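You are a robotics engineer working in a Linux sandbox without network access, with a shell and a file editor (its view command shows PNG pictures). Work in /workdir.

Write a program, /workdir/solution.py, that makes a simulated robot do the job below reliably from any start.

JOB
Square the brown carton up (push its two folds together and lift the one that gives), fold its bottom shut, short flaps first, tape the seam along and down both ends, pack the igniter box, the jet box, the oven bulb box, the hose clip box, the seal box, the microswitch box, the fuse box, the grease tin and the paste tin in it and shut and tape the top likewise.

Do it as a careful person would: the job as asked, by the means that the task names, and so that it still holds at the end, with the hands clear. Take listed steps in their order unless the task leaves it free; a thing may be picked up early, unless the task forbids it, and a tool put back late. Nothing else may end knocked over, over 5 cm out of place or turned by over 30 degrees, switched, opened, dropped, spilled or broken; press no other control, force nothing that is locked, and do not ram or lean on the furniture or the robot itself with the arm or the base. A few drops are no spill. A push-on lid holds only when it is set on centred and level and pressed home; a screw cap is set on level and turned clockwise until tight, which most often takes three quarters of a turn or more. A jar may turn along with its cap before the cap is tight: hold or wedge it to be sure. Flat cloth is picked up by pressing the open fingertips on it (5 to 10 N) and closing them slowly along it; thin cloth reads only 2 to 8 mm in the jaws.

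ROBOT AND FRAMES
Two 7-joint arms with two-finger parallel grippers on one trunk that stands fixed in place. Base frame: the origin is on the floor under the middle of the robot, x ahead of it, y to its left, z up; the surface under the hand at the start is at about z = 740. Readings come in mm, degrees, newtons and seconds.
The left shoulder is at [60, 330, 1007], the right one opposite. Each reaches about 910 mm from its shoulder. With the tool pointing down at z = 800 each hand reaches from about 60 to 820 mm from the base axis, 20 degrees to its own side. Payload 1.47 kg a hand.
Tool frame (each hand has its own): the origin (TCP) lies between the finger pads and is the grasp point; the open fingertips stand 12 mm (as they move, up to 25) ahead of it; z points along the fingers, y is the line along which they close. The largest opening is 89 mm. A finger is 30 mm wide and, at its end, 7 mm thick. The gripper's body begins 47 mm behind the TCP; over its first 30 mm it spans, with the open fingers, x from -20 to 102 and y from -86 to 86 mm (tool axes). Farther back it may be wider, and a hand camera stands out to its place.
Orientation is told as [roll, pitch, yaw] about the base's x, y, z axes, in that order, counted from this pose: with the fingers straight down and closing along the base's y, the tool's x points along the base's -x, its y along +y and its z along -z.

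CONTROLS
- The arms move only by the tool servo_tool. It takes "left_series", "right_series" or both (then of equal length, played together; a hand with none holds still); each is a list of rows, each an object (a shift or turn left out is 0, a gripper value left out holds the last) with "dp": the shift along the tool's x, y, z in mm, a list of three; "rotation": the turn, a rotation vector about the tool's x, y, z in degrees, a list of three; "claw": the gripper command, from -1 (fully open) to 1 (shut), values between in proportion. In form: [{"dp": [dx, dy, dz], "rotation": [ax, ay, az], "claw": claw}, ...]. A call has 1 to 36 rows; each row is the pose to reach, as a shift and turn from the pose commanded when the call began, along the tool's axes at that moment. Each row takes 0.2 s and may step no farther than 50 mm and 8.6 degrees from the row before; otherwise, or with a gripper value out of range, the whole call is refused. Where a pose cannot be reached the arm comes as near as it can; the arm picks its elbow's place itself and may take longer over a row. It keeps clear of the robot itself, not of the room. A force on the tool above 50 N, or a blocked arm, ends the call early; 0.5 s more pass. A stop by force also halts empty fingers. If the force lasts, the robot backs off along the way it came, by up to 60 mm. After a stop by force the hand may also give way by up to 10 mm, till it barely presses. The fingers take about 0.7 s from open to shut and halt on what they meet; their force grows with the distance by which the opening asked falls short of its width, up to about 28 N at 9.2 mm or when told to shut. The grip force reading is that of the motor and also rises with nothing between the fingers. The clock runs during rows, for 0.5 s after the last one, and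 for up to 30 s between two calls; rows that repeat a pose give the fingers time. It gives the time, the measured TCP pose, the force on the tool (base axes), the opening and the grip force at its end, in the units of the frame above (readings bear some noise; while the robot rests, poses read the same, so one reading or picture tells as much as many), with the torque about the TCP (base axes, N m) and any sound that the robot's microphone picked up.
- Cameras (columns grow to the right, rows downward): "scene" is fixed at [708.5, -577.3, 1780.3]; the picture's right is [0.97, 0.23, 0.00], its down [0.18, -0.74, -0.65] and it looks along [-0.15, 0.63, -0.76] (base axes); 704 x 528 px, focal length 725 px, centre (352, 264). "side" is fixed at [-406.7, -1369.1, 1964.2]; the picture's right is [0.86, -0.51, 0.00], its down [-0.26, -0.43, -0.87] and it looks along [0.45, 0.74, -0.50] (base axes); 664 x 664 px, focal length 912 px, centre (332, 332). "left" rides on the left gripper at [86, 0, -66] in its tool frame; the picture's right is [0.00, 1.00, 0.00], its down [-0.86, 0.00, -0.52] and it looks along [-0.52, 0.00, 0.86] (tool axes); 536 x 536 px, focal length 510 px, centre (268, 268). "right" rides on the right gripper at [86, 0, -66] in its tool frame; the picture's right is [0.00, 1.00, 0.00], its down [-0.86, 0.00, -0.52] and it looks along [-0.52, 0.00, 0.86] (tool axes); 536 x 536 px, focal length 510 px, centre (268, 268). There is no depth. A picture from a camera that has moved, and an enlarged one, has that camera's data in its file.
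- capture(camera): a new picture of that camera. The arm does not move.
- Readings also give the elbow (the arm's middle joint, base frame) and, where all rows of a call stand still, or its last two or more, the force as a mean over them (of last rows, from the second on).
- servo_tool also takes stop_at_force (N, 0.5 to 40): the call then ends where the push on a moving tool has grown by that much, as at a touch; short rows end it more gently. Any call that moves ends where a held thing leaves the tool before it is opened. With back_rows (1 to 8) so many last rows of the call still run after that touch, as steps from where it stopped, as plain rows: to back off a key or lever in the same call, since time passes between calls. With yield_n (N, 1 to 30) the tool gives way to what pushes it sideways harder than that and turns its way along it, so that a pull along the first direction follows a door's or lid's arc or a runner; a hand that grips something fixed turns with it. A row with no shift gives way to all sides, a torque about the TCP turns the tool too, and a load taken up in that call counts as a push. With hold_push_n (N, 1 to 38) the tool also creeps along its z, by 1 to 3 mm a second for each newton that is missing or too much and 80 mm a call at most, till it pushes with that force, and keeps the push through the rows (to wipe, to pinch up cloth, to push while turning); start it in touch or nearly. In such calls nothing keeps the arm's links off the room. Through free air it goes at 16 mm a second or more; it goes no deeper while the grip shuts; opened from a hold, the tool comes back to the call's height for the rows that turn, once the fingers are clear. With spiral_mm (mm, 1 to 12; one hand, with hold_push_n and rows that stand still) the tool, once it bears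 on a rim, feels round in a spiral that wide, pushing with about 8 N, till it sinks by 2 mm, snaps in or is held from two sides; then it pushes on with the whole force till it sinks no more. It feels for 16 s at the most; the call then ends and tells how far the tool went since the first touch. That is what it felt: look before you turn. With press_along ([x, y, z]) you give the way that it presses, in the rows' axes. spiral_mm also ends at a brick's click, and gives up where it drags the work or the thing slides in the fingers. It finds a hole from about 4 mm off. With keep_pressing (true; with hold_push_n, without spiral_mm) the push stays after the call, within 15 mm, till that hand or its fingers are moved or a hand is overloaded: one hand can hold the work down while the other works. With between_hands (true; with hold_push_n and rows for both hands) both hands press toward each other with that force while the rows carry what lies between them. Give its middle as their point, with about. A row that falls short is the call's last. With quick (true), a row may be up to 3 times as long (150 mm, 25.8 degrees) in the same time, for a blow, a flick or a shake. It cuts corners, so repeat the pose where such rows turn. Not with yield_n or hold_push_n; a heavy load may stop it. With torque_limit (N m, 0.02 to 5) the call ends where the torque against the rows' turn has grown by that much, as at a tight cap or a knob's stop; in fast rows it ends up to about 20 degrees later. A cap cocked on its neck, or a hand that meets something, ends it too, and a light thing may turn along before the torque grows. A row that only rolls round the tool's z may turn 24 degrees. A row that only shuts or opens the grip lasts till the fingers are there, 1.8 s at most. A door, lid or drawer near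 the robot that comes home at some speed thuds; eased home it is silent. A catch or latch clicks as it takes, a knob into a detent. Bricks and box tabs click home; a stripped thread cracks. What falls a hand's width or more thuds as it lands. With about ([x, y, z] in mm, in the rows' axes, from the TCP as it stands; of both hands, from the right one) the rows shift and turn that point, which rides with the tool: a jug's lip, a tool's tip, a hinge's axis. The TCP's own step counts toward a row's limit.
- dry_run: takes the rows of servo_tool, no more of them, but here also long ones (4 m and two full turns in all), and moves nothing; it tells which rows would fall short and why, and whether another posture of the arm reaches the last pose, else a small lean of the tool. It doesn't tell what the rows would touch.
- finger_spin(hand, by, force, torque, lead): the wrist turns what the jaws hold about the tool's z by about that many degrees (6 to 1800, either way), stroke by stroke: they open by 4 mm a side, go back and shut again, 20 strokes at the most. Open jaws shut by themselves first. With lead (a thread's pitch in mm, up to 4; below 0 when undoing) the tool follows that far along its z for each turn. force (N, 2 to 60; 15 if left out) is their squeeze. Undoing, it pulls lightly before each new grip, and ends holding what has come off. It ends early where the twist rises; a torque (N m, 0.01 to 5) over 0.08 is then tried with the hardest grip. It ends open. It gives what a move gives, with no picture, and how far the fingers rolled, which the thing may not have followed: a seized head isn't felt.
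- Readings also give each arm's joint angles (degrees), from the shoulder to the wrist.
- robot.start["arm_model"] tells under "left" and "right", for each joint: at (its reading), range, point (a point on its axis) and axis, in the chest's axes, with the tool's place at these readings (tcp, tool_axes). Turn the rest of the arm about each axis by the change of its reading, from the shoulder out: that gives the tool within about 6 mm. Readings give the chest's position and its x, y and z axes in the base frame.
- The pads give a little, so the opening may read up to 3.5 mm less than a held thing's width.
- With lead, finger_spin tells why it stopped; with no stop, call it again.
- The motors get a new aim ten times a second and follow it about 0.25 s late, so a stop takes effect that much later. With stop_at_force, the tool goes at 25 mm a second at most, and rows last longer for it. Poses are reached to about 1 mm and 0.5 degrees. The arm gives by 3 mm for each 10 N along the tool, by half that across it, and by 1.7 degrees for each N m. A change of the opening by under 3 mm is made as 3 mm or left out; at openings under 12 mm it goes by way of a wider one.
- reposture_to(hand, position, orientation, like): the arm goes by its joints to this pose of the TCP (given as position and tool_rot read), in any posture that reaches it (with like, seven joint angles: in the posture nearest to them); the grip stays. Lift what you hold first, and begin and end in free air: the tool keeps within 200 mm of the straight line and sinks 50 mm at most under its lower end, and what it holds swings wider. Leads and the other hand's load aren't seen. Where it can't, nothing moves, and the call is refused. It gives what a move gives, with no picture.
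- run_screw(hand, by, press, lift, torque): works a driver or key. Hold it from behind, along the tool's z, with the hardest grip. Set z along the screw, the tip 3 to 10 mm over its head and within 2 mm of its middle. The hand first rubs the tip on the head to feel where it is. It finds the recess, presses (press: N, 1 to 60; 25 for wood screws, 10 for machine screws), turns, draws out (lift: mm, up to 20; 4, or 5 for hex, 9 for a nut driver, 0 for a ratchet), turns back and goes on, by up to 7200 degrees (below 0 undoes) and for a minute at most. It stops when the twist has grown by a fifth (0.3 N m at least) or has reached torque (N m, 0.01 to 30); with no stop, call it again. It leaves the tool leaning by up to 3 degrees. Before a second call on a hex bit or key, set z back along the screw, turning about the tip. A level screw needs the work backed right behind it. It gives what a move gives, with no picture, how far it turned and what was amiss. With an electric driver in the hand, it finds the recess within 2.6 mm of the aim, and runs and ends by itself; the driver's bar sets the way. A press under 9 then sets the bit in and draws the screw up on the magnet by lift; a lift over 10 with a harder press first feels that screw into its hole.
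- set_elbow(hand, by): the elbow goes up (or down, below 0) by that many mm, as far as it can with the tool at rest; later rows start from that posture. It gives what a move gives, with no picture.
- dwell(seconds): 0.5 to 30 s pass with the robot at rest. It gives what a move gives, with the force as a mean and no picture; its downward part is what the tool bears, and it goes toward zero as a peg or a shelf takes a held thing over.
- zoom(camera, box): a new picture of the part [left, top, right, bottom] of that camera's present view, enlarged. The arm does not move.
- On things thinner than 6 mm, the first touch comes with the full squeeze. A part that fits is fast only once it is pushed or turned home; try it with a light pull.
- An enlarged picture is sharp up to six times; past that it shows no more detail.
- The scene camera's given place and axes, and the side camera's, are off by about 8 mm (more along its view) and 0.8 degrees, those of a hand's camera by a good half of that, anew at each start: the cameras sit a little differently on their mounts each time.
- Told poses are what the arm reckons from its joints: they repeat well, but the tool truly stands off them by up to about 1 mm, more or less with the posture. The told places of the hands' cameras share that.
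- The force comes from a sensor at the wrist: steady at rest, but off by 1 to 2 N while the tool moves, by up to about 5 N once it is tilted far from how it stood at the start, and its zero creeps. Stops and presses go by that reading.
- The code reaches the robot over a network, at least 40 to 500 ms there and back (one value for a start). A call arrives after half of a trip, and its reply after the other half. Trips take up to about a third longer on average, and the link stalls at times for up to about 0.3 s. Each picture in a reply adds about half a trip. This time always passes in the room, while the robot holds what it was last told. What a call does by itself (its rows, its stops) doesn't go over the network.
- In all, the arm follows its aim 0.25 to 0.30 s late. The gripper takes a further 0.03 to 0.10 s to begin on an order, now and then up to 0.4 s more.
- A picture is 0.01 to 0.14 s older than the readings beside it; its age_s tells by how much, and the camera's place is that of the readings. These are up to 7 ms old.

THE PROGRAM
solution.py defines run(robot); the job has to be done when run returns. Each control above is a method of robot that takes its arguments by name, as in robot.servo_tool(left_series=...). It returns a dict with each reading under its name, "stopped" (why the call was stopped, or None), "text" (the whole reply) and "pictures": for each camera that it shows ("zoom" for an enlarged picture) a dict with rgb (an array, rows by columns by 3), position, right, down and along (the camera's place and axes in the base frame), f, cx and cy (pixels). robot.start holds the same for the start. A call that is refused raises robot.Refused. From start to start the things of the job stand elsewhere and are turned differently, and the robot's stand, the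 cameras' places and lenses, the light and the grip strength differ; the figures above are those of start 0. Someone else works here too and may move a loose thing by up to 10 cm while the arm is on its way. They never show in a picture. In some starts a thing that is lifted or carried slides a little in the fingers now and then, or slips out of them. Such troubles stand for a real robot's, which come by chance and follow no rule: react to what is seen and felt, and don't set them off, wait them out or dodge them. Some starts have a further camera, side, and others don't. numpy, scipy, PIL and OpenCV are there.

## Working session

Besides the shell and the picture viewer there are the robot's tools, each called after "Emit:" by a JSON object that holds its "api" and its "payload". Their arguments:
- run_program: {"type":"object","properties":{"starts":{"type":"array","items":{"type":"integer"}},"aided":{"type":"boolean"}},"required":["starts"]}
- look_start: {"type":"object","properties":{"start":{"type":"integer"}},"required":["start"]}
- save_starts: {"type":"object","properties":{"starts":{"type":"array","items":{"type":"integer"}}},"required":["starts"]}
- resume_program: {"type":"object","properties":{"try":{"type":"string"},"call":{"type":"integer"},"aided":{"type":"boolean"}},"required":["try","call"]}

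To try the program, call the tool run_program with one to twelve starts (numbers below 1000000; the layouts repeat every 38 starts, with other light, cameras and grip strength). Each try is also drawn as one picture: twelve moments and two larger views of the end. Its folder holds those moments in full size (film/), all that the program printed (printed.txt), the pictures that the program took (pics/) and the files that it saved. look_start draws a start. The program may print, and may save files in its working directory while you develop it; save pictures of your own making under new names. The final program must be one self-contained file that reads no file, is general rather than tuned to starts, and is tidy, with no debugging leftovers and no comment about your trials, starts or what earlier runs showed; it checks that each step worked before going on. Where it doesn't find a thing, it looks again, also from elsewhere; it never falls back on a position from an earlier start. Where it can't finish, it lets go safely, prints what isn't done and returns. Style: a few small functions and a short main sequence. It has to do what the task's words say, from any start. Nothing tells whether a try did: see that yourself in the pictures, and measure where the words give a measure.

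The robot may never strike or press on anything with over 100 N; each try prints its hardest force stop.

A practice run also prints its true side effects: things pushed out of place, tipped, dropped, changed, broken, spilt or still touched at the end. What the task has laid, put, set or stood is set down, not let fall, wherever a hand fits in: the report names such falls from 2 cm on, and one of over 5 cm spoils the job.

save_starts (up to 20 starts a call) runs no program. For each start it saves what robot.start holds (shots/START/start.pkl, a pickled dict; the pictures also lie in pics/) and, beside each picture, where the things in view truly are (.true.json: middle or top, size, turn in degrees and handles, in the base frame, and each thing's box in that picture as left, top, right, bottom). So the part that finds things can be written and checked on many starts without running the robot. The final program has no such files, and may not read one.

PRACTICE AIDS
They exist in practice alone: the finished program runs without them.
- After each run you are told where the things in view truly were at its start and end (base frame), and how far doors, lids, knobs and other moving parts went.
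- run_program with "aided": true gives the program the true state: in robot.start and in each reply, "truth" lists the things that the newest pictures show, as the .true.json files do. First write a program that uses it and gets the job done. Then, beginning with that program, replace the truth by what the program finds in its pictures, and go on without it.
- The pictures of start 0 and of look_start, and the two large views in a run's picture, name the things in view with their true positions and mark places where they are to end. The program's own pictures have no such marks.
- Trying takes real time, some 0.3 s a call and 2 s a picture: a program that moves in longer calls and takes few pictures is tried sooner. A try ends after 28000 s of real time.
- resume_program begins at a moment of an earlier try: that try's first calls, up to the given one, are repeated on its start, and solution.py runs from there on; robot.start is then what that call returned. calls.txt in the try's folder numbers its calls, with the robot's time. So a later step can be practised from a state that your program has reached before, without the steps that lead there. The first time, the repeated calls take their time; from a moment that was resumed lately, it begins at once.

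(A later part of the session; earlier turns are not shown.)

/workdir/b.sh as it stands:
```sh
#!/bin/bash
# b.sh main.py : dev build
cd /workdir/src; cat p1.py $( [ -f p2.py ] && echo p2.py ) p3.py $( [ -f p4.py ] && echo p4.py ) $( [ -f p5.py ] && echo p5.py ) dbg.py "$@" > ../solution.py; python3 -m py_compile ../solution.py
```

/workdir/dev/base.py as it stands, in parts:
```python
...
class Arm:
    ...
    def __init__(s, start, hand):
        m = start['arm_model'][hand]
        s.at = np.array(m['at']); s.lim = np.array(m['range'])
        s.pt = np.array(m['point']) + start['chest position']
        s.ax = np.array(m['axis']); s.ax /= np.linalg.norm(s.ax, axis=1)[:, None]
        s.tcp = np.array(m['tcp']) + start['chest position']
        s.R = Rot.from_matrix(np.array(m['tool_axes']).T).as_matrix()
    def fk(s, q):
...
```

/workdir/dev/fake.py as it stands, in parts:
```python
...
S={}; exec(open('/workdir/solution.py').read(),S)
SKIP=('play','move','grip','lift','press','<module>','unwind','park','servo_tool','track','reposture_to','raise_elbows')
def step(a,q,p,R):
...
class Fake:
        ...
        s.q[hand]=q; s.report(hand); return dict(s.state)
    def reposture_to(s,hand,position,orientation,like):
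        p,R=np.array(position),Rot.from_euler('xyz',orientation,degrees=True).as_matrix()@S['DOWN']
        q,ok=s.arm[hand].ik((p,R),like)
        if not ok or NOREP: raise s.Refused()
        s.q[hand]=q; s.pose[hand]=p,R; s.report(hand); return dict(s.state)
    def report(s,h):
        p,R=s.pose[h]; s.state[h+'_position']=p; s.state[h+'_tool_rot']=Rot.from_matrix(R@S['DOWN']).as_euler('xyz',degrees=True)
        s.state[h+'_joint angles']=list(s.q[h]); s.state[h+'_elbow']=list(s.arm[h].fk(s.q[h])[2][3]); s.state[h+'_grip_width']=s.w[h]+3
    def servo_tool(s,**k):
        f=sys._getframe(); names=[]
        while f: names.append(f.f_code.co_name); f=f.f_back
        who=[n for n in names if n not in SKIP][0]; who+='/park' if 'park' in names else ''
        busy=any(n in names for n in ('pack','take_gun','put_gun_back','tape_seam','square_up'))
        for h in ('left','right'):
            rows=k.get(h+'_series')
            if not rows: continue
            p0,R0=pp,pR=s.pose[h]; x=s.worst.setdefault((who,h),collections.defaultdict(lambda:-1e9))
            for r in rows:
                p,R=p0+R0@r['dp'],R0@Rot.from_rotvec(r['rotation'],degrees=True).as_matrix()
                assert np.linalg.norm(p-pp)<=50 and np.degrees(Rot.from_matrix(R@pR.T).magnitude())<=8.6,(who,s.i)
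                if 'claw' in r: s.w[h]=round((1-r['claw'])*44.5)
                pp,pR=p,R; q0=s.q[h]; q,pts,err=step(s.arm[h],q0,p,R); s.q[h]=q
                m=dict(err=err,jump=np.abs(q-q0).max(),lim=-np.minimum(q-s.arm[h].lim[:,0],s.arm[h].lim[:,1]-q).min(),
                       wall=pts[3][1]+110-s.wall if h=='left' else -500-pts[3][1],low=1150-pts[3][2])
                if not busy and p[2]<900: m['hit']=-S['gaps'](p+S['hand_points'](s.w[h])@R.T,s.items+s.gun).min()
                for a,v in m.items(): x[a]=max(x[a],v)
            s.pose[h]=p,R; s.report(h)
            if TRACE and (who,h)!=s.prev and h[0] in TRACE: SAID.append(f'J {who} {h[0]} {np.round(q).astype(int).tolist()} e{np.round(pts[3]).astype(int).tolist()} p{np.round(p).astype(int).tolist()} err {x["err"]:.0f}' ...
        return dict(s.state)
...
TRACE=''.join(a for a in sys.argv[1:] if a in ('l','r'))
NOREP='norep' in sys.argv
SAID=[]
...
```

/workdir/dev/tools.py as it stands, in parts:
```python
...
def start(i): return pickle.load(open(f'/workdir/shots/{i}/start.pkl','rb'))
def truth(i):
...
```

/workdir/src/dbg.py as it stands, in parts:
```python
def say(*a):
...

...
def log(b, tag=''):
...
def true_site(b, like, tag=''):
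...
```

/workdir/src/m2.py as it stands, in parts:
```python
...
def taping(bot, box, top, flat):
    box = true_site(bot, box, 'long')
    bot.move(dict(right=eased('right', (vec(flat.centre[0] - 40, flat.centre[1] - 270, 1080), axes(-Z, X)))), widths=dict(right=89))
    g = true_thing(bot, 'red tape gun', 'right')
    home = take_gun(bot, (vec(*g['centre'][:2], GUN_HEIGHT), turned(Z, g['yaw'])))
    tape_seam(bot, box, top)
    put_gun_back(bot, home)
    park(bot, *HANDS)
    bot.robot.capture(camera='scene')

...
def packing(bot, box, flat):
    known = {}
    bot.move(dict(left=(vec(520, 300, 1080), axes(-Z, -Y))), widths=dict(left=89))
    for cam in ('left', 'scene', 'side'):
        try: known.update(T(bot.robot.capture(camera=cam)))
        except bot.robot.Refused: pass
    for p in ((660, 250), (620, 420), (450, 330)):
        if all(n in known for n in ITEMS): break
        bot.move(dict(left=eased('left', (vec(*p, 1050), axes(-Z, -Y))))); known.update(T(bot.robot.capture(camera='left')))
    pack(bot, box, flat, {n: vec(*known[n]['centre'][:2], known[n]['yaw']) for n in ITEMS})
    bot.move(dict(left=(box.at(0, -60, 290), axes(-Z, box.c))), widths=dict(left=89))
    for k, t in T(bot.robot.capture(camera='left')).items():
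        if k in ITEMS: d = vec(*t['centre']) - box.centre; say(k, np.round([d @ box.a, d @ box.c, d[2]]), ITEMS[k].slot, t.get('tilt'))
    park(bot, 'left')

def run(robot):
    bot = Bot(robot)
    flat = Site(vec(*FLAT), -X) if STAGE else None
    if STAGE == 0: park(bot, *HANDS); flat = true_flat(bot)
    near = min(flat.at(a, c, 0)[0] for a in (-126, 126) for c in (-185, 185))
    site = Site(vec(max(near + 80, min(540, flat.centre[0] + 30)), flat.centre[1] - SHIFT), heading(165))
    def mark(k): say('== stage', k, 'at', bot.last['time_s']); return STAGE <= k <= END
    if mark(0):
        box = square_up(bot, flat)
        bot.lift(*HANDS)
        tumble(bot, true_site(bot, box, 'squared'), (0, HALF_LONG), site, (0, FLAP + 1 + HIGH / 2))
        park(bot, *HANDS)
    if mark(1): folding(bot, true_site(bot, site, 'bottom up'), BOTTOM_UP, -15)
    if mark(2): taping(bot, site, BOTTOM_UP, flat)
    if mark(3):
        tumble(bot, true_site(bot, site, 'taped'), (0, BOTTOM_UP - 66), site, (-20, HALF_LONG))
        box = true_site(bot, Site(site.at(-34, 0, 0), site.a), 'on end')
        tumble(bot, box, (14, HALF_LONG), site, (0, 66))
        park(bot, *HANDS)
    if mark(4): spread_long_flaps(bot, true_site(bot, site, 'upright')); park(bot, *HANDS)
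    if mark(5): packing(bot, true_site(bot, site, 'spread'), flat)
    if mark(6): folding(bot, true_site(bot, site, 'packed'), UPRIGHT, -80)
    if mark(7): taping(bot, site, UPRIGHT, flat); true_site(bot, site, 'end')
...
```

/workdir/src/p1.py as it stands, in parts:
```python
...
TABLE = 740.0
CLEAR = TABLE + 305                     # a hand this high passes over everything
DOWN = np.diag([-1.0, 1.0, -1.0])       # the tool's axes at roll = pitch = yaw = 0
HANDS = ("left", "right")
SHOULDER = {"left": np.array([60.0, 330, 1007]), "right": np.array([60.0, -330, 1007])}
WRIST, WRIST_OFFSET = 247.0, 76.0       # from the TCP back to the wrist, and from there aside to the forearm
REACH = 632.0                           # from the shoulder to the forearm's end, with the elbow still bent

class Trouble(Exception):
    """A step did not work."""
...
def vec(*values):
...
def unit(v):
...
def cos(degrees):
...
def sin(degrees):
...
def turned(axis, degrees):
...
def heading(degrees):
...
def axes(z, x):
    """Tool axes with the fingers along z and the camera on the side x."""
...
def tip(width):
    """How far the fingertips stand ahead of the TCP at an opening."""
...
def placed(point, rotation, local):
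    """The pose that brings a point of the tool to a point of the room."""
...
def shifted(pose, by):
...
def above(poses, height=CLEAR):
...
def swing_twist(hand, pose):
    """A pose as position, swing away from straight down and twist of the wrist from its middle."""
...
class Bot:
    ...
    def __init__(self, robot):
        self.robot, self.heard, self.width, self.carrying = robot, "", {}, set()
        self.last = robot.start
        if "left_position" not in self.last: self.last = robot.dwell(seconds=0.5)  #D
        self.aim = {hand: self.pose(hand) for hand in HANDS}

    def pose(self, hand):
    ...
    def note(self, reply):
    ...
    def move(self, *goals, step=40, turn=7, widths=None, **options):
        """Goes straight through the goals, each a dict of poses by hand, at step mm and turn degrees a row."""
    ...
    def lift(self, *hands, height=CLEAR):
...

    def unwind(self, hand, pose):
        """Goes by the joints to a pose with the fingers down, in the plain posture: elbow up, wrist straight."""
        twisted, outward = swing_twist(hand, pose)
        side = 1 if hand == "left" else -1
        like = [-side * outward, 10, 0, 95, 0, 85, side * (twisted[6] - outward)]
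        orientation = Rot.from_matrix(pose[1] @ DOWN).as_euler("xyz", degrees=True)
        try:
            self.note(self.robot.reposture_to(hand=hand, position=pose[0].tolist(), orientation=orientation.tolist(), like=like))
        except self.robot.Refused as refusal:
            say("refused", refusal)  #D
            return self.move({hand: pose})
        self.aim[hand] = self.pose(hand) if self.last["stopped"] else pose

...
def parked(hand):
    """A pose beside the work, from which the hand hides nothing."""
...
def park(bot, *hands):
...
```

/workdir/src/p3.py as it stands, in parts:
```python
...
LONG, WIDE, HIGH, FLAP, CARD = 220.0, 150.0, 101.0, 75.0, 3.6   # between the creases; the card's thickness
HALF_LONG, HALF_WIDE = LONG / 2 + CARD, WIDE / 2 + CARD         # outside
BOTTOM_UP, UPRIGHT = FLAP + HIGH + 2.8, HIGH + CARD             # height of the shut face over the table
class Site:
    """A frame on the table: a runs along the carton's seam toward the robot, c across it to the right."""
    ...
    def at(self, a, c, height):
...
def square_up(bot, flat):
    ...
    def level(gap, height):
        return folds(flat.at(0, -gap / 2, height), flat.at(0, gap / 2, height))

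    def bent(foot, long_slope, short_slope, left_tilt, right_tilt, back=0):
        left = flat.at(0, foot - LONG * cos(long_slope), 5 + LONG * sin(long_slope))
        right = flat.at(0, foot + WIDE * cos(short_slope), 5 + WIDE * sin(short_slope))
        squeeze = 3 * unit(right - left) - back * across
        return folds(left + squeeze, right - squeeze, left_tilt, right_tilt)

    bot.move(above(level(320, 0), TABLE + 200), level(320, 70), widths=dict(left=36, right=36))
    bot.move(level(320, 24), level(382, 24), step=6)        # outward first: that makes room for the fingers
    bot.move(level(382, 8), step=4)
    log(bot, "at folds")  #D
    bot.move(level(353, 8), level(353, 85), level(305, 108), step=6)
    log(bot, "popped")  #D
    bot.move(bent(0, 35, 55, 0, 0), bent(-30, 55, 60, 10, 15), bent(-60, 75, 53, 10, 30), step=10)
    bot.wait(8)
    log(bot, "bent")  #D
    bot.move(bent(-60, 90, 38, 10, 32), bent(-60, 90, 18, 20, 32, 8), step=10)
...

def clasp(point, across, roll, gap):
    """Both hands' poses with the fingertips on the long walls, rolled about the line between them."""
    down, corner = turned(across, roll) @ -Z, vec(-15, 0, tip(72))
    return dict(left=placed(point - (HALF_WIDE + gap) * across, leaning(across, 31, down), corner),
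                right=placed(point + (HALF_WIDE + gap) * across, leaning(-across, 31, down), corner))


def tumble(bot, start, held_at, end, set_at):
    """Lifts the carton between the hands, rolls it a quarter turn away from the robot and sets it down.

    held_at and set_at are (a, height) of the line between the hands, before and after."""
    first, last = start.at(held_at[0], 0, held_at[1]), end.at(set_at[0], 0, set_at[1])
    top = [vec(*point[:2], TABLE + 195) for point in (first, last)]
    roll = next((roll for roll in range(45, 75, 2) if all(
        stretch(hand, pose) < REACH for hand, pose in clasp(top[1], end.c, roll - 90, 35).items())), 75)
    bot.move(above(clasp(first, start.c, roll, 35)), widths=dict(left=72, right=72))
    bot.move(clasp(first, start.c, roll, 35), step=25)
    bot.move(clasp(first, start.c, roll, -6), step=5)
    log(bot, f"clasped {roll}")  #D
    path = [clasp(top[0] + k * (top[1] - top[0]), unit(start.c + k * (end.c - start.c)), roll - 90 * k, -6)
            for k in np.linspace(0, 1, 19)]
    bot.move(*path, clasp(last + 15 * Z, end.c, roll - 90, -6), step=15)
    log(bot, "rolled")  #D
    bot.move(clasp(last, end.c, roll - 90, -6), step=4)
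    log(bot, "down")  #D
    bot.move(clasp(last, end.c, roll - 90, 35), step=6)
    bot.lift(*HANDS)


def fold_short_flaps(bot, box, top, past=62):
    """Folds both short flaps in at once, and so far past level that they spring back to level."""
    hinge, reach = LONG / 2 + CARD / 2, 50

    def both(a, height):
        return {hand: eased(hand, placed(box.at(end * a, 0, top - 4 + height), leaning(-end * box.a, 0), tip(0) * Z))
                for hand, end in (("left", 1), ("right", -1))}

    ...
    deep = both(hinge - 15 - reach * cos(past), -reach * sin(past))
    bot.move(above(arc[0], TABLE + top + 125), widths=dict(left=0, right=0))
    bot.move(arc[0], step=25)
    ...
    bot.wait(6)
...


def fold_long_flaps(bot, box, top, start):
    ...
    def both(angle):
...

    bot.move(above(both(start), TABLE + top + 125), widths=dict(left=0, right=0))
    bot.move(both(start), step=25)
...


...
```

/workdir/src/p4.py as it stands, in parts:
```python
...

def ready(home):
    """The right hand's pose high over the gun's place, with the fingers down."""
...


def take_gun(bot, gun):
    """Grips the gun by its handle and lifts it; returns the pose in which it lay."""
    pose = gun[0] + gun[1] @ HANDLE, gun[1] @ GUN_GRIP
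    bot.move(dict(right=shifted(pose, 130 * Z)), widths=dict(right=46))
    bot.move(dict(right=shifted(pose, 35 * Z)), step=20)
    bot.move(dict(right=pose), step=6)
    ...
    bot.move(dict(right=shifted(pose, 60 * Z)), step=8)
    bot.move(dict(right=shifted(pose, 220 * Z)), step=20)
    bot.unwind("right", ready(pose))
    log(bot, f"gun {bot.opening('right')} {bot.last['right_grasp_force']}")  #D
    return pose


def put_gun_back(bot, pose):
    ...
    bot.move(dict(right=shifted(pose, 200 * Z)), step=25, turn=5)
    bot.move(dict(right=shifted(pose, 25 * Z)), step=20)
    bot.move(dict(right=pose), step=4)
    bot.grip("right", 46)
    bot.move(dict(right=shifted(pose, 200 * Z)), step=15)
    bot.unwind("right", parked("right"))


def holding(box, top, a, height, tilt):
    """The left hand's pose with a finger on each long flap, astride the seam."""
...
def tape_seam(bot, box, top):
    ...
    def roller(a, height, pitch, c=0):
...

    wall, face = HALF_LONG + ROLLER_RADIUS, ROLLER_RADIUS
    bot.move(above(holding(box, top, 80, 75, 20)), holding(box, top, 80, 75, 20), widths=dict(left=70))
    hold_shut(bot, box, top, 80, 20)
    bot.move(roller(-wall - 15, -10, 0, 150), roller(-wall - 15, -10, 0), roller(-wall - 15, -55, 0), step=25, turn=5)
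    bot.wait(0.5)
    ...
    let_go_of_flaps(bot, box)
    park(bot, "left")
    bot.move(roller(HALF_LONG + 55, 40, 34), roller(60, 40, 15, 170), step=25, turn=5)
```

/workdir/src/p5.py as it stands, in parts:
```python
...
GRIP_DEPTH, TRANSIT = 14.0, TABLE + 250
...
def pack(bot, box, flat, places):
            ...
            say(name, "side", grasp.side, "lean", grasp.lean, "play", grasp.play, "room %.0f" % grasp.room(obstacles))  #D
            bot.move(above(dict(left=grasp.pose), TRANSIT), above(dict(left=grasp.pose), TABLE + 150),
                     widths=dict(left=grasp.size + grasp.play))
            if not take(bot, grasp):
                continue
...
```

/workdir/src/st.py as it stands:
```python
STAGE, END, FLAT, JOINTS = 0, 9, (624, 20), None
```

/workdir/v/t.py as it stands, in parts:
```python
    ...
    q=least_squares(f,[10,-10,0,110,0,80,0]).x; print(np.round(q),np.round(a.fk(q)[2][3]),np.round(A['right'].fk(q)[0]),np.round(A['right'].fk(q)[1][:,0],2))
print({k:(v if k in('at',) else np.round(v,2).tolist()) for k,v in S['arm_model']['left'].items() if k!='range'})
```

```bash
cd /workdir && python3 - <<'E'
s=open('src/p1.py').read()
s=s[:s.index("    def unwind(self")]+'''    def forward(self, hand, joints):
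        """The tool's pose at these joint angles."""
        model = self.model[hand]
        position, rotation = vec(*model["tcp"]), np.array(model["tool_axes"]).T
        for point, axis, change in reversed(list(zip(model["point"], model["axis"], joints - model["at"]))):
            position, rotation = turned(axis, change) @ (position - point) + point, turned(axis, change) @ rotation
        return position + self.last["chest position"], rotation

    def rest(self, *hands):
        """Lifts the hands and takes each arm by its joints to the posture from which every step begins."""
        self.lift(*hands)
        for hand in hands:
            stages = [vec(*self.last[hand + "_joint angles"]), HOME]
            if abs(stages[0][4]) > 80:      # a wrist that has turned over is held straight while it turns back
                stages[1:1] = [np.r_[joints[:5], 10, joints[6]] for joints in stages]
            for first, last in zip(stages, stages[1:]):
                for joints in np.linspace(first, last, int(abs(last - first)[:6].max() / 55) + 2)[1:]:
                    self.reposture(hand, joints)

    def reposture(self, hand, joints):
        position, rotation = self.forward(hand, joints)
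        orientation = Rot.from_matrix(rotation @ DOWN).as_euler("xyz", degrees=True)
        try:
            self.note(self.robot.reposture_to(hand=hand, position=position.tolist(), orientation=orientation.tolist(),
                                              like=joints.tolist()))
        except self.robot.Refused as refusal:
            say("refused", hand, joints.round(), self.last[hand + "_joint angles"], refusal)  #D
            return
        if self.last["stopped"]:
            self.aim = {hand: self.pose(hand) for hand in HANDS}
            raise Trouble(self.last["stopped"])
        self.aim[hand] = position, Rot.from_matrix(rotation).as_matrix()
'''
s=s.replace("REACH = 632.0 ","HOME = np.array([-43.0, -15, 49, 107, 11, 83, 4])   # joint angles: fingers down, elbow a little inward\nREACH = 632.0 ")
s=s.replace('''        self.last = robot.start
''','''        self.last, self.model = robot.start, robot.start.get("arm_model")
        if not self.model: import pickle; self.model = pickle.loads(MODEL)  #D
''')
open('src/p1.py','w').write(s)
import re
for f in ('m2','p4'):
    s=open(f'src/{f}.py').read()
    s=s.replace("park(bot, *HANDS)","bot.rest(*HANDS)").replace("park(bot, 'left')","bot.rest('left')").replace('park(bot, "left")','bot.rest("left")')
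    s=s.replace('    bot.unwind("right", ready(pose))\n    log','    bot.rest("right")\n    log').replace('    bot.unwind("right", ready(pose))\n','    bot.rest("right")\n').replace('    bot.unwind("right", parked("right"))\n','    bot.rest("right")\n')
    if f=='p4': s=s[:s.index("def ready(")]+s[s.index("def take_gun("):]
    if f=='m2':
        s=s.replace("        bot.lift(*HANDS)\n        tumble","        bot.rest(*HANDS)\n        tumble").replace("    put_gun_back(bot, home)\n    bot.rest(*HANDS)\n","    put_gun_back(bot, home)\n")
        s=s.replace("        box = true_site(bot, Site(site.at(-34","        bot.rest(*HANDS)\n        box = true_site(bot, Site(site.at(-34")
    open(f'src/{f}.py','w').write(s)
import sys,pickle; sys.path.insert(0,'dev')
from tools import start
m=start(20)['arm_model']; m={h:{k:m[h][k] for k in ('at','point','axis','tcp','tool_axes')} for h in ('left','right')}
open('src/dbg.py','a').write(f"MODEL = {pickle.dumps(m)!r}\n")
s=open('dev/fake.py').read()
a=s.index("    def reposture_to"); b=s.index("    def report")
s=s[:a]+'''    def reposture_to(s,hand,position,orientation,like):
        p,R=np.array(position),Rot.from_euler('xyz',orientation,degrees=True).as_matrix()@S['DOWN']
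        x=s.worst.setdefault((s.who()[0]+'/rest',hand),collections.defaultdict(lambda:-1e9))
        for q in np.linspace(s.q[hand],like,6):
            pp,_,pts,_=s.arm[hand].fk(q)
            m=dict(wall=max(pts[3][1]+110,pp[1]+60)-s.wall if hand=='left' else -500-min(pts[3][1],pp[1]),low=1100-pp[2])
            for a,v in m.items(): x[a]=max(x[a],v)
        s.q[hand]=np.array(like); s.pose[hand]=p,R; s.report(hand); return dict(s.state)
    def who(s):
        f=sys._getframe(1); fr=[]
        while f: fr.append((f.f_code.co_name,f.f_lineno)); f=f.f_back
        names=[n for n,l in fr]; w=[n for n in names if n not in SKIP][0]
        return w+(str(dict(fr)['run']%100) if w in ('run','tumble') else ''),names
'''+s[b:]
a=s.index("        f=sys._getframe(); names=[]"); b=s.index("        busy=")
s=s[:a]+"        who,names=s.who()\n"+s[b:]
s=s.replace("'raise_elbows')","'rest','reposture','<listcomp>')").replace("NOREP='norep' in sys.argv","for a in sys.argv[1:]:\n    if '=' in a: exec(a,S)")
open('dev/fake.py','w').write(s)
E
./b.sh m2.py st.py; export OMP_NUM_THREADS=1; python3 dev/fake.py;  grep "TROUBLE\|poor" v/fake.txt
```

```text
skip 2 skip 4 skip 28 skip 34 
run8 l  err[1] 128@37 lim[1] -1@37 wall[14] 44@8,42@24,32@6
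run8 r  err[10] 15@8,9@1,9@0 lim[11] -0@26,-0@18,-0@16
run8/rest l  wall[15] 42@24,36@8,25@18 low[4] 124@37,105@16,102@13
run8/rest r  low[13] 140@17,134@35,128@5
square_up l  wall[21] 55@18,50@8,48@3
tumble8 l  err[1] 135@37 jump[7] 36@19,35@33,31@13 lim[2] -0@30,-1@37 wall[14] 87@37,30@8,19@30
tumble8 r  err[10] 47@8,23@20,23@31 jump[25] 60@5,59@37,59@17 lim[19] -0@31,-0@30,-0@8 hit[27] 20@27,20@11,14@32 low[8] 262@20,262@31,220@8
fold_short_flaps l  lim[4] -1@10,-1@27,-2@14
folding l  lim[3] -2@10,-3@14,-4@27 wall[1] 7@8
folding/rest l  wall[1] 7@8
folding/rest r  low[1] 133@11
fold_long_flaps l  wall[21] 54@8,45@18,40@6
take_gun r  err[2] 101@13,86@30 jump[18] 81@30,79@33,66@19 lim[2] -0@33,-0@11
take_gun/rest r  low[2] 182@11,119@8
tape_seam l  jump[7] 35@31,34@20,33@33 wall[17] 30@8,28@31,28@20
tape_seam r  jump[2] 30@10,29@14 lim[5] -0@10,-0@14,-0@7 wall[2] 9@32,6@18 low[1] 117@11
let_go_of_flaps l  wall[9] 16@18,15@8,12@32
put_gun_back r  jump[12] 72@29,54@30,41@20 lim[8] -0@30,-0@11,-0@33 wall[3] 9@32,6@18,0@8
put_gun_back/rest r  wall[2] 9@32,6@18 low[3] 226@14,221@10,180@11
spread_long_flaps l  wall[14] 28@8,21@18,15@6
packing l  wall[3] 15@18,6@8,1@21
pack l  lim[2] -0@22,-1@21 wall[25] 195@32,182@30,165@15
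take l  lim[2] -0@21,-1@22 wall[27] 209@32,180@30,178@15 low[5] 125@1,123@9,115@36
set_down l  lim[2] -0@22,-2@21 wall[27] 201@32,179@30,172@15 low[6] 147@11,135@9,130@24
packing/rest l  wall[2] 10@18,2@8
```

```bash
cd /workdir && python3 - <<'E'
s=open('src/p1.py').read()
s=s[:s.index("    def forward(self")]+'''    def forward(self, hand, joints):
        """The tool's pose and the elbow's position at these joint angles."""
        model = self.model[hand]
        turns = Rot.from_rotvec(np.array(model["axis"]) * (joints - model["at"])[:, None], degrees=True).as_matrix()
        points, rotation = np.array([model["tcp"], model["point"][3]]), np.array(model["tool_axes"]).T
        for joint in range(6, -1, -1):
            moved = slice(0, 1 if joint > 2 else 2)
            points[moved] = (points[moved] - model["point"][joint]) @ turns[joint].T + model["point"][joint]
            rotation = turns[joint] @ rotation
        points += self.last["chest position"]
        return (points[0], Rot.from_matrix(rotation).as_matrix()), points[1]

    def posture(self, hand, pose, inward):
        """Joint angles for a pose, with the elbow up and that many mm inward, and the wrist not turned over."""
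        twisted, outward = swing_twist(hand, pose)
        side = 1 if hand == "left" else -1
        plain = vec(-side * outward, 20, 0, 100, 0, 60, np.clip(side * (twisted[6] - outward), -160, 160))

        def errors(joints):
            (position, rotation), elbow = self.forward(hand, joints)
            return np.r_[position - pose[0], 300 * Rot.from_matrix(rotation @ pose[1].T).as_rotvec(),
                         ((elbow - SHOULDER[hand]) @ heading(outward - 90 * side) - inward) / 30, (joints - plain) / 300]

        low, high = np.array(self.model[hand]["range"]).T
        return least_squares(errors, plain, bounds=(low + 6, high - 6), ftol=1e-4).x

    def fly(self, poses, inward=80, widths=None):
        """Goes by the joints from one high pose to another, so that each step begins in a known posture."""
        for hand, pose in poses.items():
            stages = [vec(*self.last[hand + "_joint angles"]), self.posture(hand, pose, inward)]
            if abs(stages[0][4] - stages[1][4]) > 120:      # a wrist that turns over is held straight meanwhile
                stages[1:1] = [np.r_[joints[:5], 10, joints[6]] for joints in stages]
            for first, last in zip(stages, stages[1:]):
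                for joints in np.linspace(first, last, int(abs(last - first)[:6].max() / 55) + 2)[1:]:
                    self.reposture(hand, joints)
        self.move(poses, widths=widths)

    def reposture(self, hand, joints):
        position, rotation = self.forward(hand, joints)[0]
        orientation = Rot.from_matrix(rotation @ DOWN).as_euler("xyz", degrees=True)
        try:
            self.note(self.robot.reposture_to(hand=hand, position=position.tolist(), orientation=orientation.tolist(),
                                              like=joints.tolist()))
        except self.robot.Refused as refusal:
            say("refused", hand, joints.round(), self.last[hand + "_joint angles"], refusal)  #D
            return
        self.aim[hand] = position, rotation
        if self.last["stopped"]:
            self.aim = {hand: self.pose(hand) for hand in HANDS}
            raise Trouble(self.last["stopped"])

    def park(self, *hands):
        """Lifts the hands and takes them aside."""
        self.lift(*hands)
        self.fly({hand: (vec(480, 250 if hand == "left" else -280, CLEAR + 40), axes(-Z, X)) for hand in hands})
'''
import re
s=re.sub(r"HOME = .*\n","",s)
open('src/p1.py','w').write(s)
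for f in ('m2','p3','p4','p5'):
    s=open(f'src/{f}.py').read()
    s=s.replace("bot.rest(","bot.park(")
    if f=='p3':
        s=s.replace("    bot.move(above(level(320, 0), TABLE + 200), level(320, 70), widths=dict(left=36, right=36))\n","    bot.fly(above(level(320, 0), TABLE + 250), widths=dict(left=36, right=36))\n    bot.move(level(320, 70))\n")
        s=s.replace("bot.move(above(clasp(first, start.c, roll, 35)), widths","bot.fly(above(clasp(first, start.c, roll, 35)), TI, widths")
        s=s.replace("bot.move(above(arc[0]","bot.fly(above(arc[0]").replace("bot.move(above(both(","bot.fly(above(both(")
    if f=='p4':
        s=s.replace("bot.move(dict(right=shifted(pose, 130 * Z)), widths","bot.fly(dict(right=shifted(pose, 220 * Z)), GI, widths")
        s=s.replace('    bot.park("right")\n    log','    log').replace('''    bot.park("right")
    bot.move(dict(right=shifted(pose, 200 * Z)), step=25, turn=5)
''','''    bot.fly(dict(right=shifted(pose, 220 * Z)), GI)
''')
        s=s.replace("bot.move(above(holding(box, top, 80, 75, 20)), holding(box, top, 80, 75, 20), widths=dict(left=70))","bot.fly(above(holding(box, top, 80, 75, 20)), widths=dict(left=70))\n    bot.move(holding(box, top, 80, 75, 20))")
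        s=s.replace("    bot.move(roller(-wall - 15, -10, 0, 150), roller(-wall - 15, -10, 0)","    bot.fly(roller(-wall - 15, -10, 0, 150), RI)\n    bot.move(roller(-wall - 15, -10, 0)")
    if f=='p5':
        s=s.replace("""            bot.move(above(dict(left=grasp.pose), TRANSIT), above(dict(left=grasp.pose), TABLE + 150),
                     widths=dict(left=grasp.size + grasp.play))
""","""            bot.fly(above(dict(left=grasp.pose), TRANSIT), widths=dict(left=grasp.size + grasp.play))
            bot.move(above(dict(left=grasp.pose), TABLE + 150))
""")
    if f=='m2':
        s=s.replace("    if STAGE == 0: bot.park(*HANDS); flat","    if STAGE == 0: bot.park(*HANDS); flat").replace("bot.move(dict(right=eased","bot.fly(dict(right=eased").replace("bot.move(dict(left=","bot.fly(dict(left=")
        s+="TI, GI, RI = 80, 80, 80\n"
    open(f'src/{f}.py','w').write(s)
import sys,pickle; sys.path.insert(0,'dev')
from tools import start
m=start(20)['arm_model']; m={h:{k:m[h][k] for k in ('at','point','axis','tcp','tool_axes','range')} for h in ('left','right')}
s=open('src/dbg.py').read(); s=s[:s.index("MODEL =")]+f"MODEL = {pickle.dumps(m)!r}\n"; open('src/dbg.py','w').write(s)
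s=open('dev/fake.py').read()
s=s.replace("'rest','reposture'","'fly','reposture'").replace("'/rest'","'/fly'").replace("low=1100-pp[2]","low=1060-pp[2]")
s=s.replace("(str(dict(fr)['run']%100) if w in ('run','tumble') else '')","(str(dict(fr)['run']%100) if w in ('run','tumble','folding') else '')")
open('dev/fake.py','w').write(s)
E
./b.sh m2.py st.py; export OMP_NUM_THREADS=1; time python3 dev/fake.py;  grep "TROUBLE\|poor" v/fake.txt
```

```text
skip 2 skip 4 skip 28 skip 34 
run8 l  err[9] 382@37,376@12,368@29 lim[3] -0@12,-3@30,-3@29 wall[7] 59@19,29@24,21@13
run8 r  err[5] 288@8,282@31,11@9 lim[6] -0@32,-0@27,-1@33 wall[4] 38@19,11@6,9@1
run8/fly l  wall[15] 164@19,29@24,27@10 low[5] 183@29,181@12,180@30
run8/fly r  wall[5] 50@19,11@6,9@1 low[3] 166@31,164@8,119@11
square_up l  wall[3] 64@19,31@11,6@24
square_up r  low[2] 108@12,104@10
tumble8 l  err[9] 382@37,376@12,368@29 jump[13] 57@19,52@10,32@29 lim[11] -0@12,-0@10,-1@29 wall[23] 137@8,127@19,104@29
tumble8 r  err[15] 333@5,288@8,284@31 jump[31] 111@19,92@5,87@23 lim[18] -0@14,-0@19,-0@27 wall[7] 62@19,31@6,29@1 hit[27] 20@27,20@11,14@9 low[4] 127@32,120@9,116@27
fold_short_flaps/fly l  low[8] 115@29,111@24,111@30
fold_short_flaps l  lim[16] -0@20,-0@24,-0@8
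folding8 l  lim[1] -4@10
take_gun/fly r  low[1] 101@10
take_gun r  err[2] 11@31,10@20 jump[15] 72@29,57@19,43@30 lim[5] -0@11,-0@19,-0@29
tape_seam/fly l  wall[3] 173@33,157@19,2@8
tape_seam l  err[2] 87@19,83@33 jump[5] 37@31,37@20,35@33 lim[2] -0@19,-0@33 wall[13] 35@19,34@33,30@8
hold_shut l  err[2] 85@33,84@19 lim[2] -0@19,-0@33
tape_seam/fly r  wall[1] 31@11 low[3] 110@31,110@20,101@27
tape_seam r  err[1] 31@11 jump[8] 59@27,47@23,46@21 lim[29] -0@35,-0@37,-0@18 wall[15] 29@3,29@6,29@1 low[1] 266@11
let_go_of_flaps l  err[2] 103@33,102@19 lim[2] -0@19,-0@33 wall[6] 41@33,40@19,15@8
put_gun_back/fly r  wall[15] 29@3,29@6,29@1 low[8] 298@11,269@27,255@14
put_gun_back r  err[2] 11@20,11@31 jump[14] 76@29,38@30,36@20 lim[3] -0@29,-0@11,-1@30
pack/fly l  wall[16] 105@33,97@24,81@36 low[32] 362@8,348@33,343@31
take l  wall[14] 81@11,74@3,69@31 low[26] 148@12,140@8,131@31
set_down l  lim[1] -3@33 wall[15] 97@24,65@31,60@33 low[21] 261@33,224@19,210@15
real	1m51.230s
user	3m38.526s
sys	0m0.241s
```

```bash
cd /workdir && sed -i "s/        s.q\[hand\]=np.array(like); s.pose\[hand\]=p,R; s.report(hand); return dict(s.state)/        s.q[hand]=np.array(like); s.pose[hand]=p,R; s.report(hand)\n        if hand[0] in TRACE: SAID.append(f'J FLY {hand[0]} {np.round(like).astype(int).tolist()} e{np.round(pts[3]).astype(int).tolist()} p{np.round(p).astype(int).tolist()}')\n        return dict(s.state)/" dev/fake.py; export OMP_NUM_THREADS=1; python3 dev/fake.py 8 l >/dev/null; grep "^8 J" v/fake.txt | cut -c5- | head -24;  grep "^8 " v/fake.txt | grep -A14 igniter | cut -c3- | head -34
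```

```text
run8 l [-53, -27, 28, 121, 13, 84, 151] e[24, 240, 1288] p[403, 432, 1082] err 0
FLY l [-54, -19, 55, 108, 16, 84, -3] e[55, 250, 1294] p[480, 250, 1085]
run8 l [-54, -19, 55, 108, 16, 84, -3] e[55, 250, 1294] p[480, 250, 1085] err 0
FLY l [-2, 4, 0, 98, 19, 80, 41] e[135, 332, 1295] p[557, 270, 1060]
FLY l [51, 28, -55, 88, 23, 76, 84] e[197, 230, 1252] p[623, 250, 990]
square_up l [51, 28, -55, 88, 23, 76, 84] e[197, 230, 1252] p[623, 250, 990] err 0
square_up l [48, 38, -47, 101, 34, 55, 78] e[229, 201, 1215] p[623, 250, 828] err 0
square_up l [43, 42, -44, 103, 37, 50, 72] e[249, 203, 1199] p[623, 281, 782] err 0
square_up l [42, 44, -43, 103, 39, 49, 71] e[254, 202, 1192] p[623, 281, 766] err 0
square_up l [50, 35, -50, 100, 31, 60, 80] e[218, 206, 1227] p[623, 242, 866] err 0
square_up l [48, 27, -50, 91, 32, 73, 83] e[199, 235, 1253] p[624, 207, 971] err 0
square_up l [46, 26, -46, 91, 41, 73, 81] e[200, 239, 1253] p[625, 161, 974] err 0
square_up l [44, 26, -47, 92, 40, 74, 78] e[201, 247, 1256] p[624, 191, 974] err 0
run8 l [43, 24, -48, 83, 38, 83, 83] e[197, 256, 1261] p[624, 191, 1045] err 0
FLY l [-6, 2, 3, 95, 27, 84, 40] e[124, 333, 1298] p[553, 244, 1106]
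FLY l [-54, -19, 55, 108, 16, 84, -3] e[55, 250, 1294] p[480, 250, 1085]
run8 l [-54, -19, 55, 108, 16, 84, -3] e[55, 250, 1294] p[480, 250, 1085] err 0
FLY l [-58, -18, 59, 120, 65, 62, -8] e[64, 250, 1294] p[557, 148, 1072]
FLY l [-63, -17, 63, 133, 115, 40, -13] e[72, 251, 1294] p[617, 230, 1045]
tumble8 l [-63, -17, 63, 133, 115, 40, -13] e[72, 251, 1294] p[617, 230, 1045] err 0
tumble8 l [-52, 30, 55, 130, 140, 30, -77] e[200, 438, 1247] p[617, 230, 857] err 0
tumble8 l [-45, 30, 54, 129, 149, 30, -82] e[212, 423, 1245] p[618, 189, 857] err 0
tumble8 l [2, 68, 40, 34, 173, -88, -74] e[346, 289, 1078] p[605, 121, 888] err 99
tumble8 l [2, 68, 38, 34, 173, -88, -74] e[346, 287, 1077] p[605, 121, 873] err 99
igniter box side 0 lean 0 play 13 room 10
J FLY l [-86, -17, 73, 117, 18, 69, -67] e[105, 255, 1291] p[510, 376, 990]
J pack l [-86, -17, 73, 117, 18, 69, -67] e[105, 255, 1291] p[510, 376, 990] err 0
J pack l [-108, -12, 100, 127, 15, 51, -64] e[131, 280, 1292] p[510, 376, 890] err 0
J take l [-124, -23, 118, 130, 30, 43, -75] e[175, 245, 1268] p[510, 376, 815] err 0
J take l [-130, -27, 124, 130, 36, 39, -79] e[195, 236, 1255] p[510, 376, 783] err 0
J take l [-130, -27, 124, 130, 36, 39, -79] e[195, 236, 1255] p[510, 376, 783] err 0
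J take l [-123, -21, 116, 130, 28, 44, -73] e[170, 248, 1271] p[510, 376, 823] err 0
J set_down l [-17, 40, 65, 78, -33, 89, -59] e[272, 345, 1216] p[572, 79, 990] err 1
J set_down l [-18, 49, 59, 92, -42, 70, -54] e[302, 361, 1178] p[572, 79, 832] err 1
J set_down l [-17, 53, 56, 93, -45, 66, -53] e[313, 360, 1161] p[572, 79, 789] err 1
J set_down l [-17, 53, 56, 93, -45, 66, -53] e[313, 360, 1161] p[572, 79, 789] err 1
J set_down l [-17, 40, 65, 78, -33, 89, -59] e[272, 345, 1216] p[572, 79, 990] err 1
jet box side 180 lean 0 play 13 room 10
J FLY l [-46, 12, 69, 98, -8, 79, 13] e[149, 352, 1290] p[535, 176, 1048]

igniter box [ 154. -317.   18.] (22, -46, 6) 0
jet box [ 134. -241.   14.] (-39, 48, 7) 0
oven bulb box [  55. -343.   17.] (26, 48, 6) 0
hose clip box [ -26. -369.   16.] (31, 2, 7) 0
seal box [-186. -410.   13.] (-43, -46, 7) 0
microswitch box [ -37. -302.   15.] (-34, 2, 7) 0
fuse box [-192. -241.   12.] (12, -47, 43) 0
grease tin [-117. -340.   16.] (0, -1, 39) 0
paste tin [-210. -171.   16.] (13, 47, 41) 0
J packing l [63, 32, -56, 74, 26, 87, -96] e[182, 190, 1240] p[593, 88, 1045] err 0
J FLY l [24, 15, -19, 85, 23, 86, -65] e[180, 296, 1277] p[578, 187, 1056]
J FLY l [-15, -2, 18, 97, 19, 85, -34] e[102, 325, 1302] p[525, 231, 1119]
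J FLY l [-54, -19, 55, 108, 16, 84, -3] e[55, 250, 1294] p[480, 250, 1085]
J packing l [-54, -19, 55, 108, 16, 84, -3] e[55, 250, 1294] p[480, 250, 1085] err 0
== stage 6 at 0.0
```

```bash
cd /workdir && python3 - <<'E'
s=open('src/p1.py').read()
a=s.index("    def forward(self"); b=s.index("    def fly(self")
s=s[:a]+'''    def forward(self, hand, joints):
        """The tool's pose at these joint angles."""
        model = self.model[hand]
        turns = Rot.from_rotvec(np.array(model["axis"]) * (joints - model["at"])[:, None], degrees=True).as_matrix()
        position, rotation = vec(*model["tcp"]), np.array(model["tool_axes"]).T
        for turn, point in zip(turns[::-1], model["point"][::-1]):
            position, rotation = turn @ (position - point) + point, turn @ rotation
        return position + self.last["chest position"], Rot.from_matrix(rotation).as_matrix()

    def posture(self, hand, pose, inward):
        """Joint angles for a pose: the upper arm turned that far inward, the wrist not turned over."""
        twisted, outward = swing_twist(hand, pose)
        side = 1 if hand == "left" else -1
        plain = vec(inward - side * outward, 20, -inward, 100, 0, 60, np.clip(side * (twisted[6] - outward), -160, 160))

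        def errors(joints):
            position, rotation = self.forward(hand, joints)
            return np.r_[position - pose[0], 300 * Rot.from_matrix(rotation @ pose[1].T).as_rotvec(),
                         (joints[2] + inward) / 20, (joints - plain) / 300]

        low, high = np.array(self.model[hand]["range"]).T
        return least_squares(errors, plain, bounds=(low + 6, high - 6), ftol=1e-4).x

'''+s[b:]
s=s.replace("inward=80","inward=None").replace("self.posture(hand, pose, inward)]","self.posture(hand, pose, (LI if hand == 'left' else RI0) if inward is None else inward)]").replace("self.forward(hand, joints)[0]","self.forward(hand, joints)")
open('src/p1.py','w').write(s)
s=open('src/p3.py').read()
a=s.index("def clasp("); b=s.index("def fold_short_flaps")
s=s[:a]+'''def clasp(point, across, roll, gap):
    """Both hands' poses with the fingertips on the long walls, rolled about the line between them."""
    down, corner = turned(across, roll) @ -Z, vec(15, 0, tip(72))
    return {hand: placed(point - (HALF_WIDE + gap) * inward, axes(down * cos(LEAN) + inward * sin(LEAN), inward), corner)
            for hand, inward in (("left", across), ("right", -across))}


def tumble(bot, start, held_at, end, set_at):
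    """Lifts the carton between the hands, rolls it a quarter turn away from the robot and sets it down.

    held_at and set_at are (a, height) of the line between the hands, before and after."""
    first, last = start.at(held_at[0], 0, held_at[1]), end.at(set_at[0], 0, set_at[1])
    top = [vec(*point[:2], TABLE + 215) for point in (first, last)]
    roll = ROLL
    bot.fly(above(clasp(first, start.c, roll, 30), CLEAR - 20), TI, widths=dict(left=72, right=72))
    bot.move(clasp(first, start.c, roll, 30), step=25)
    bot.move(clasp(first, start.c, roll, -5), step=5)
    log(bot, f"clasped {roll}")  #D
    path = [clasp(top[0] + k * (top[1] - top[0]), unit(start.c + k * (end.c - start.c)), roll - 90 * k, -5)
            for k in np.linspace(0, 1, 19)]
    bot.move(*path, clasp(last + 15 * Z, end.c, roll - 90, -5), step=15)
    log(bot, "rolled")  #D
    bot.move(clasp(last, end.c, roll - 90, -5), step=4)
    log(bot, "down")  #D
    bot.move(clasp(last, end.c, roll - 90, 30), step=6)
    bot.lift(*HANDS, height=CLEAR - 20)


'''+s[b:]
open('src/p3.py','w').write(s)
s=open('src/p4.py').read()
s=s.replace("bot.fly(dict(right=shifted(pose, 220 * Z)), GI","bot.fly(above(dict(right=pose), TABLE + 250), GI").replace("bot.move(dict(right=shifted(pose, 220 * Z)), step=20)","bot.move(above(dict(right=pose), TABLE + 250), step=20)")
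s=s.replace("bot.move(dict(right=shifted(pose, 35 * Z)), step=20)","bot.move(dict(right=shifted(pose, 100 * Z)), dict(right=shifted(pose, 35 * Z)), step=20)").replace("bot.move(dict(right=shifted(pose, 25 * Z)), step=20)","bot.move(dict(right=shifted(pose, 100 * Z)), dict(right=shifted(pose, 25 * Z)), step=20)").replace("bot.move(dict(right=shifted(pose, 200 * Z)), step=15)","bot.move(dict(right=shifted(pose, 100 * Z)), step=15)")
open('src/p4.py','w').write(s)
s=open('src/m2.py').read()
s=s.replace("TI, GI, RI = 80, 80, 80","TI, GI, RI, LI, RI0, LEAN, ROLL = 10, 0, 0, 20, 0, 58, 60")
s=s.replace("(0, BOTTOM_UP - 66), site, (-20, HALF_LONG))","(0, BOTTOM_UP - 50), site, (-36, HALF_LONG))").replace("(14, HALF_LONG), site, (0, 66))","(2, HALF_LONG + 20), site, (-20, 78))").replace("        bot.park(*HANDS)\n        box = true_site(bot, Site(site.at(-34, 0, 0)","        box = true_site(bot, Site(site.at(0, 0, 0)").replace("(0, HALF_LONG), site, (0, FLAP + 1 + HIGH / 2))","(0, HALF_LONG + 20), site, (-20, FLAP + 1 + HIGH / 2))")
open('src/m2.py','w').write(s)
s=open('dev/fake.py').read()
s=s.replace("wall=pts[3][1]+110-s.wall if h=='left' else -500-pts[3][1],low=1150-pts[3][2]","wall=max(pts[3][1]+110,pts[5][1]+70,pts[6][1]+60)-s.wall if h=='left' else -500-pts[3:,1].min(),low=1100-pts[3][2]").replace("low=1060-pp[2]","low=1060-pp[2]-15")
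open('dev/fake.py','w').write(s)
E
./b.sh m2.py st.py; export OMP_NUM_THREADS=1; python3 dev/fake.py;  grep "TROUBLE\|poor" v/fake.txt
```

```text
skip 2 skip 4 skip 28 skip 34 
run8 l  wall[28] 66@11,59@32,57@18
run8 r  lim[7] -3@23,-4@35,-4@0 wall[2] 68@7,52@0 low[8] 130@21,128@36,128@22
run8/fly l  wall[32] 123@18,120@3,114@24
run8/fly r  wall[9] 75@9,73@21,73@25 low[2] 231@7,230@0
square_up/fly l  wall[1] 14@32
square_up l  wall[1] 27@32
tumble8/fly l  wall[34] 239@24,218@3,218@18 low[33] 213@6,211@32,209@27
tumble8/fly r  wall[21] 100@13,100@19,100@33 low[15] 223@0,222@7,184@33
tumble8 l  err[1] 13@32 lim[34] -0@22,-0@36,-0@25 wall[34] 261@18,257@3,255@11 low[3] 226@27,136@10,120@24
tumble8 r  err[9] 155@26,73@0,61@23 jump[1] 50@26 lim[34] -0@1,-0@11,-0@37 wall[23] 123@19,121@33,119@13 hit[31] 12@19,12@35,12@33 low[13] 202@9,193@23,182@36
fold_short_flaps l  lim[3] -0@10,-0@14,-4@23
take_gun r  jump[10] 41@33,40@37,36@18 lim[1] -0@11
tape_seam l  wall[2] 37@11,17@32
tape_seam r  jump[4] 37@10,33@8,29@14 lim[13] -0@10,-0@23,-0@14 wall[13] 69@19,63@33,58@11
let_go_of_flaps l  wall[18] 75@11,55@32,40@18
put_gun_back/fly r  wall[14] 69@19,63@33,60@11 low[6] 185@14,178@10,104@29
put_gun_back r  jump[12] 49@37,43@33,41@26 lim[1] -0@11
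pack/fly l  wall[12] 59@18,54@19,47@31 low[6] 143@27,135@11,110@9
pack l  wall[10] 59@18,54@19,36@3
take l  wall[9] 35@18,29@19,19@30
set_down l  wall[14] 61@18,56@19,47@31
```

```bash
cd /workdir && export OMP_NUM_THREADS=1; python3 dev/fake.py 18 l >/dev/null; grep "^18 J" v/fake.txt | cut -c6- | sed -n '1,3p;14,28p'; grep "^18 J" v/fake.txt | cut -c6- | grep "let_go\|pack \|FLY" | sed -n '14,30p'; python3 - <<'E'
import sys; sys.path.insert(0,'dev')
from tools import *
o=[]
for i in range(38):
    t=truth(i); c=t.get('brown carton')
    if not c: continue
    y=c['centre'][1]+75*np.sin(np.radians(c['yaw'])); x=c['centre'][0]+75*np.cos(np.radians(c['yaw']))
    o.append(f"{i}:({x:.0f},{y:.0f},{c['yaw']:.0f}) {max(v['centre'][1] for k,v in t.items() if k.endswith(('box','tin'))):.0f}")
print(' '.join(o))
E
```

```text
run8 l [-60, -41, 33, 126, 21, 90, 146] e[4, 178, 1257] p[368, 387, 1081] err 0
FLY l [-13, -26, 7, 117, 9, 86, 80] e[-17, 306, 1294] p[415, 334, 1120]
FLY l [33, -11, -20, 108, -4, 82, 14] e[65, 348, 1304] p[480, 250, 1085]
run8 l [32, -2, -20, 109, 20, 70, 96] e[101, 325, 1302] p[519, 160, 1045] err 0
FLY l [33, -11, -20, 108, -4, 82, 14] e[65, 348, 1304] p[480, 250, 1085]
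run8 l [33, -11, -20, 108, -4, 82, 14] e[65, 348, 1304] p[480, 250, 1085] err 0
FLY l [57, -34, -46, 128, 20, 48, -78] e[19, 463, 1270] p[509, 207, 1134]
FLY l [81, -57, -72, 147, 43, 13, -169] e[72, 573, 1178] p[522, 196, 1025]
tumble8 l [81, -57, -72, 147, 43, 13, -169] e[72, 573, 1178] p[522, 196, 1025] err 0
tumble8 l [92, -78, -100, 150, 18, 0, -175] e[124, 616, 1059] p[522, 196, 872] err 0
tumble8 l [98, -81, -100, 150, 19, -7, -175] e[154, 610, 1045] p[522, 161, 872] err 0
tumble8 l [153, -60, -129, 78, 16, 80, -80] e[320, 417, 1123] p[583, 88, 879] err 0
tumble8 l [153, -62, -130, 78, 15, 79, -81] e[323, 416, 1117] p[583, 88, 864] err 0
tumble8 l [152, -63, -131, 75, 14, 83, -82] e[322, 425, 1111] p[592, 121, 864] err 0
tumble8 l [151, -53, -125, 67, 19, 95, -70] e[300, 415, 1161] p[592, 121, 1025] err 1
run8 l [151, -52, -124, 65, 20, 97, -69] e[299, 412, 1165] p[592, 121, 1045] err 0
FLY l [112, -38, -89, 80, 12, 92, -41] e[175, 478, 1238] p[542, 226, 1203]
FLY l [72, -24, -55, 94, 4, 87, -14] e[73, 432, 1287] p[485, 233, 1217]
FLY l [62, -10, -20, 120, -16, 52, 35] e[76, 338, 1304] p[457, 21, 1045]
let_go_of_flaps l [62, -6, -21, 127, -16, 42, 37] e[84, 324, 1304] p[457, 21, 981] err 0
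let_go_of_flaps l [53, -20, -35, 134, -18, 44, 14] e[48, 395, 1297] p[506, 205, 1006] err 0
let_go_of_flaps l [59, 36, -39, 72, 22, 79, 6] e[193, 172, 1221] p[579, -11, 982] err 0
let_go_of_flaps l [48, 29, -44, 80, 20, 79, -11] e[204, 225, 1246] p[628, 172, 1007] err 0
FLY l [33, -11, -20, 108, -4, 82, 14] e[65, 348, 1304] p[480, 250, 1085]
FLY l [-3, 10, 17, 114, 11, 64, -47] e[161, 319, 1287] p[507, 175, 910]
FLY l [-38, 31, 54, 120, 25, 46, -108] e[225, 405, 1243] p[509, 103, 851]
FLY l [-74, 51, 91, 126, 39, 29, -169] e[174, 534, 1191] p[577, 125, 1025]
FLY l [-49, 53, 72, 93, 29, 63, -119] e[257, 483, 1169] p[620, 110, 1042]
FLY l [-74, 52, 92, 127, 39, 29, -169] e[173, 535, 1191] p[575, 126, 1025]
FLY l [2, 20, 17, 87, 9, 89, -28] e[208, 308, 1265] p[527, 133, 994]
FLY l [33, -11, -20, 108, -4, 82, 14] e[65, 348, 1304] p[480, 250, 1085]
FLY l [40, 16, -20, 86, 21, 78, 92] e[170, 260, 1275] p[553, 49, 1045]
FLY l [33, -11, -20, 108, -4, 82, 14] e[65, 348, 1304] p[480, 250, 1085]
FLY l [25, -4, -20, 102, -1, 81, -85] e[95, 334, 1303] p[520, 300, 1080]
FLY l [13, -29, -20, 139, -10, 69, -67] e[-33, 369, 1287] p[390, 392, 990]
0:(539,119,-84) 498 1:(524,20,-90) 401 3:(518,23,-91) 384 5:(565,59,-103) 415 6:(577,23,-94) 381 7:(584,83,-89) 487 8:(626,75,-89) 380 9:(495,113,-94) 482 10:(517,179,-56) 541 11:(454,15,-95) 402 12:(638,67,-67) 420 13:(536,-21,-73) 399 14:(524,170,-90) 524 15:(524,70,-90) 430 16:(584,91,-66) 459 17:(524,69,-99) 434 18:(519,44,-90) 392 19:(503,-32,-73) 375 20:(624,20,-90) 393 21:(523,121,-87) 466 22:(529,120,-59) 485 23:(547,127,-94) 487 24:(524,-2,-80) 377 25:(524,120,-90) 477 26:(574,70,-90) 446 27:(476,153,-85) 525 29:(622,11,-71) 395 30:(604,-5,-81) 371 31:(624,20,-90) 390 32:(487,50,-66) 404 33:(570,-28,-84) 385 35:(531,119,-102) 456 36:(524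,120,-90) 493 37:(602,58,-70) 422
```

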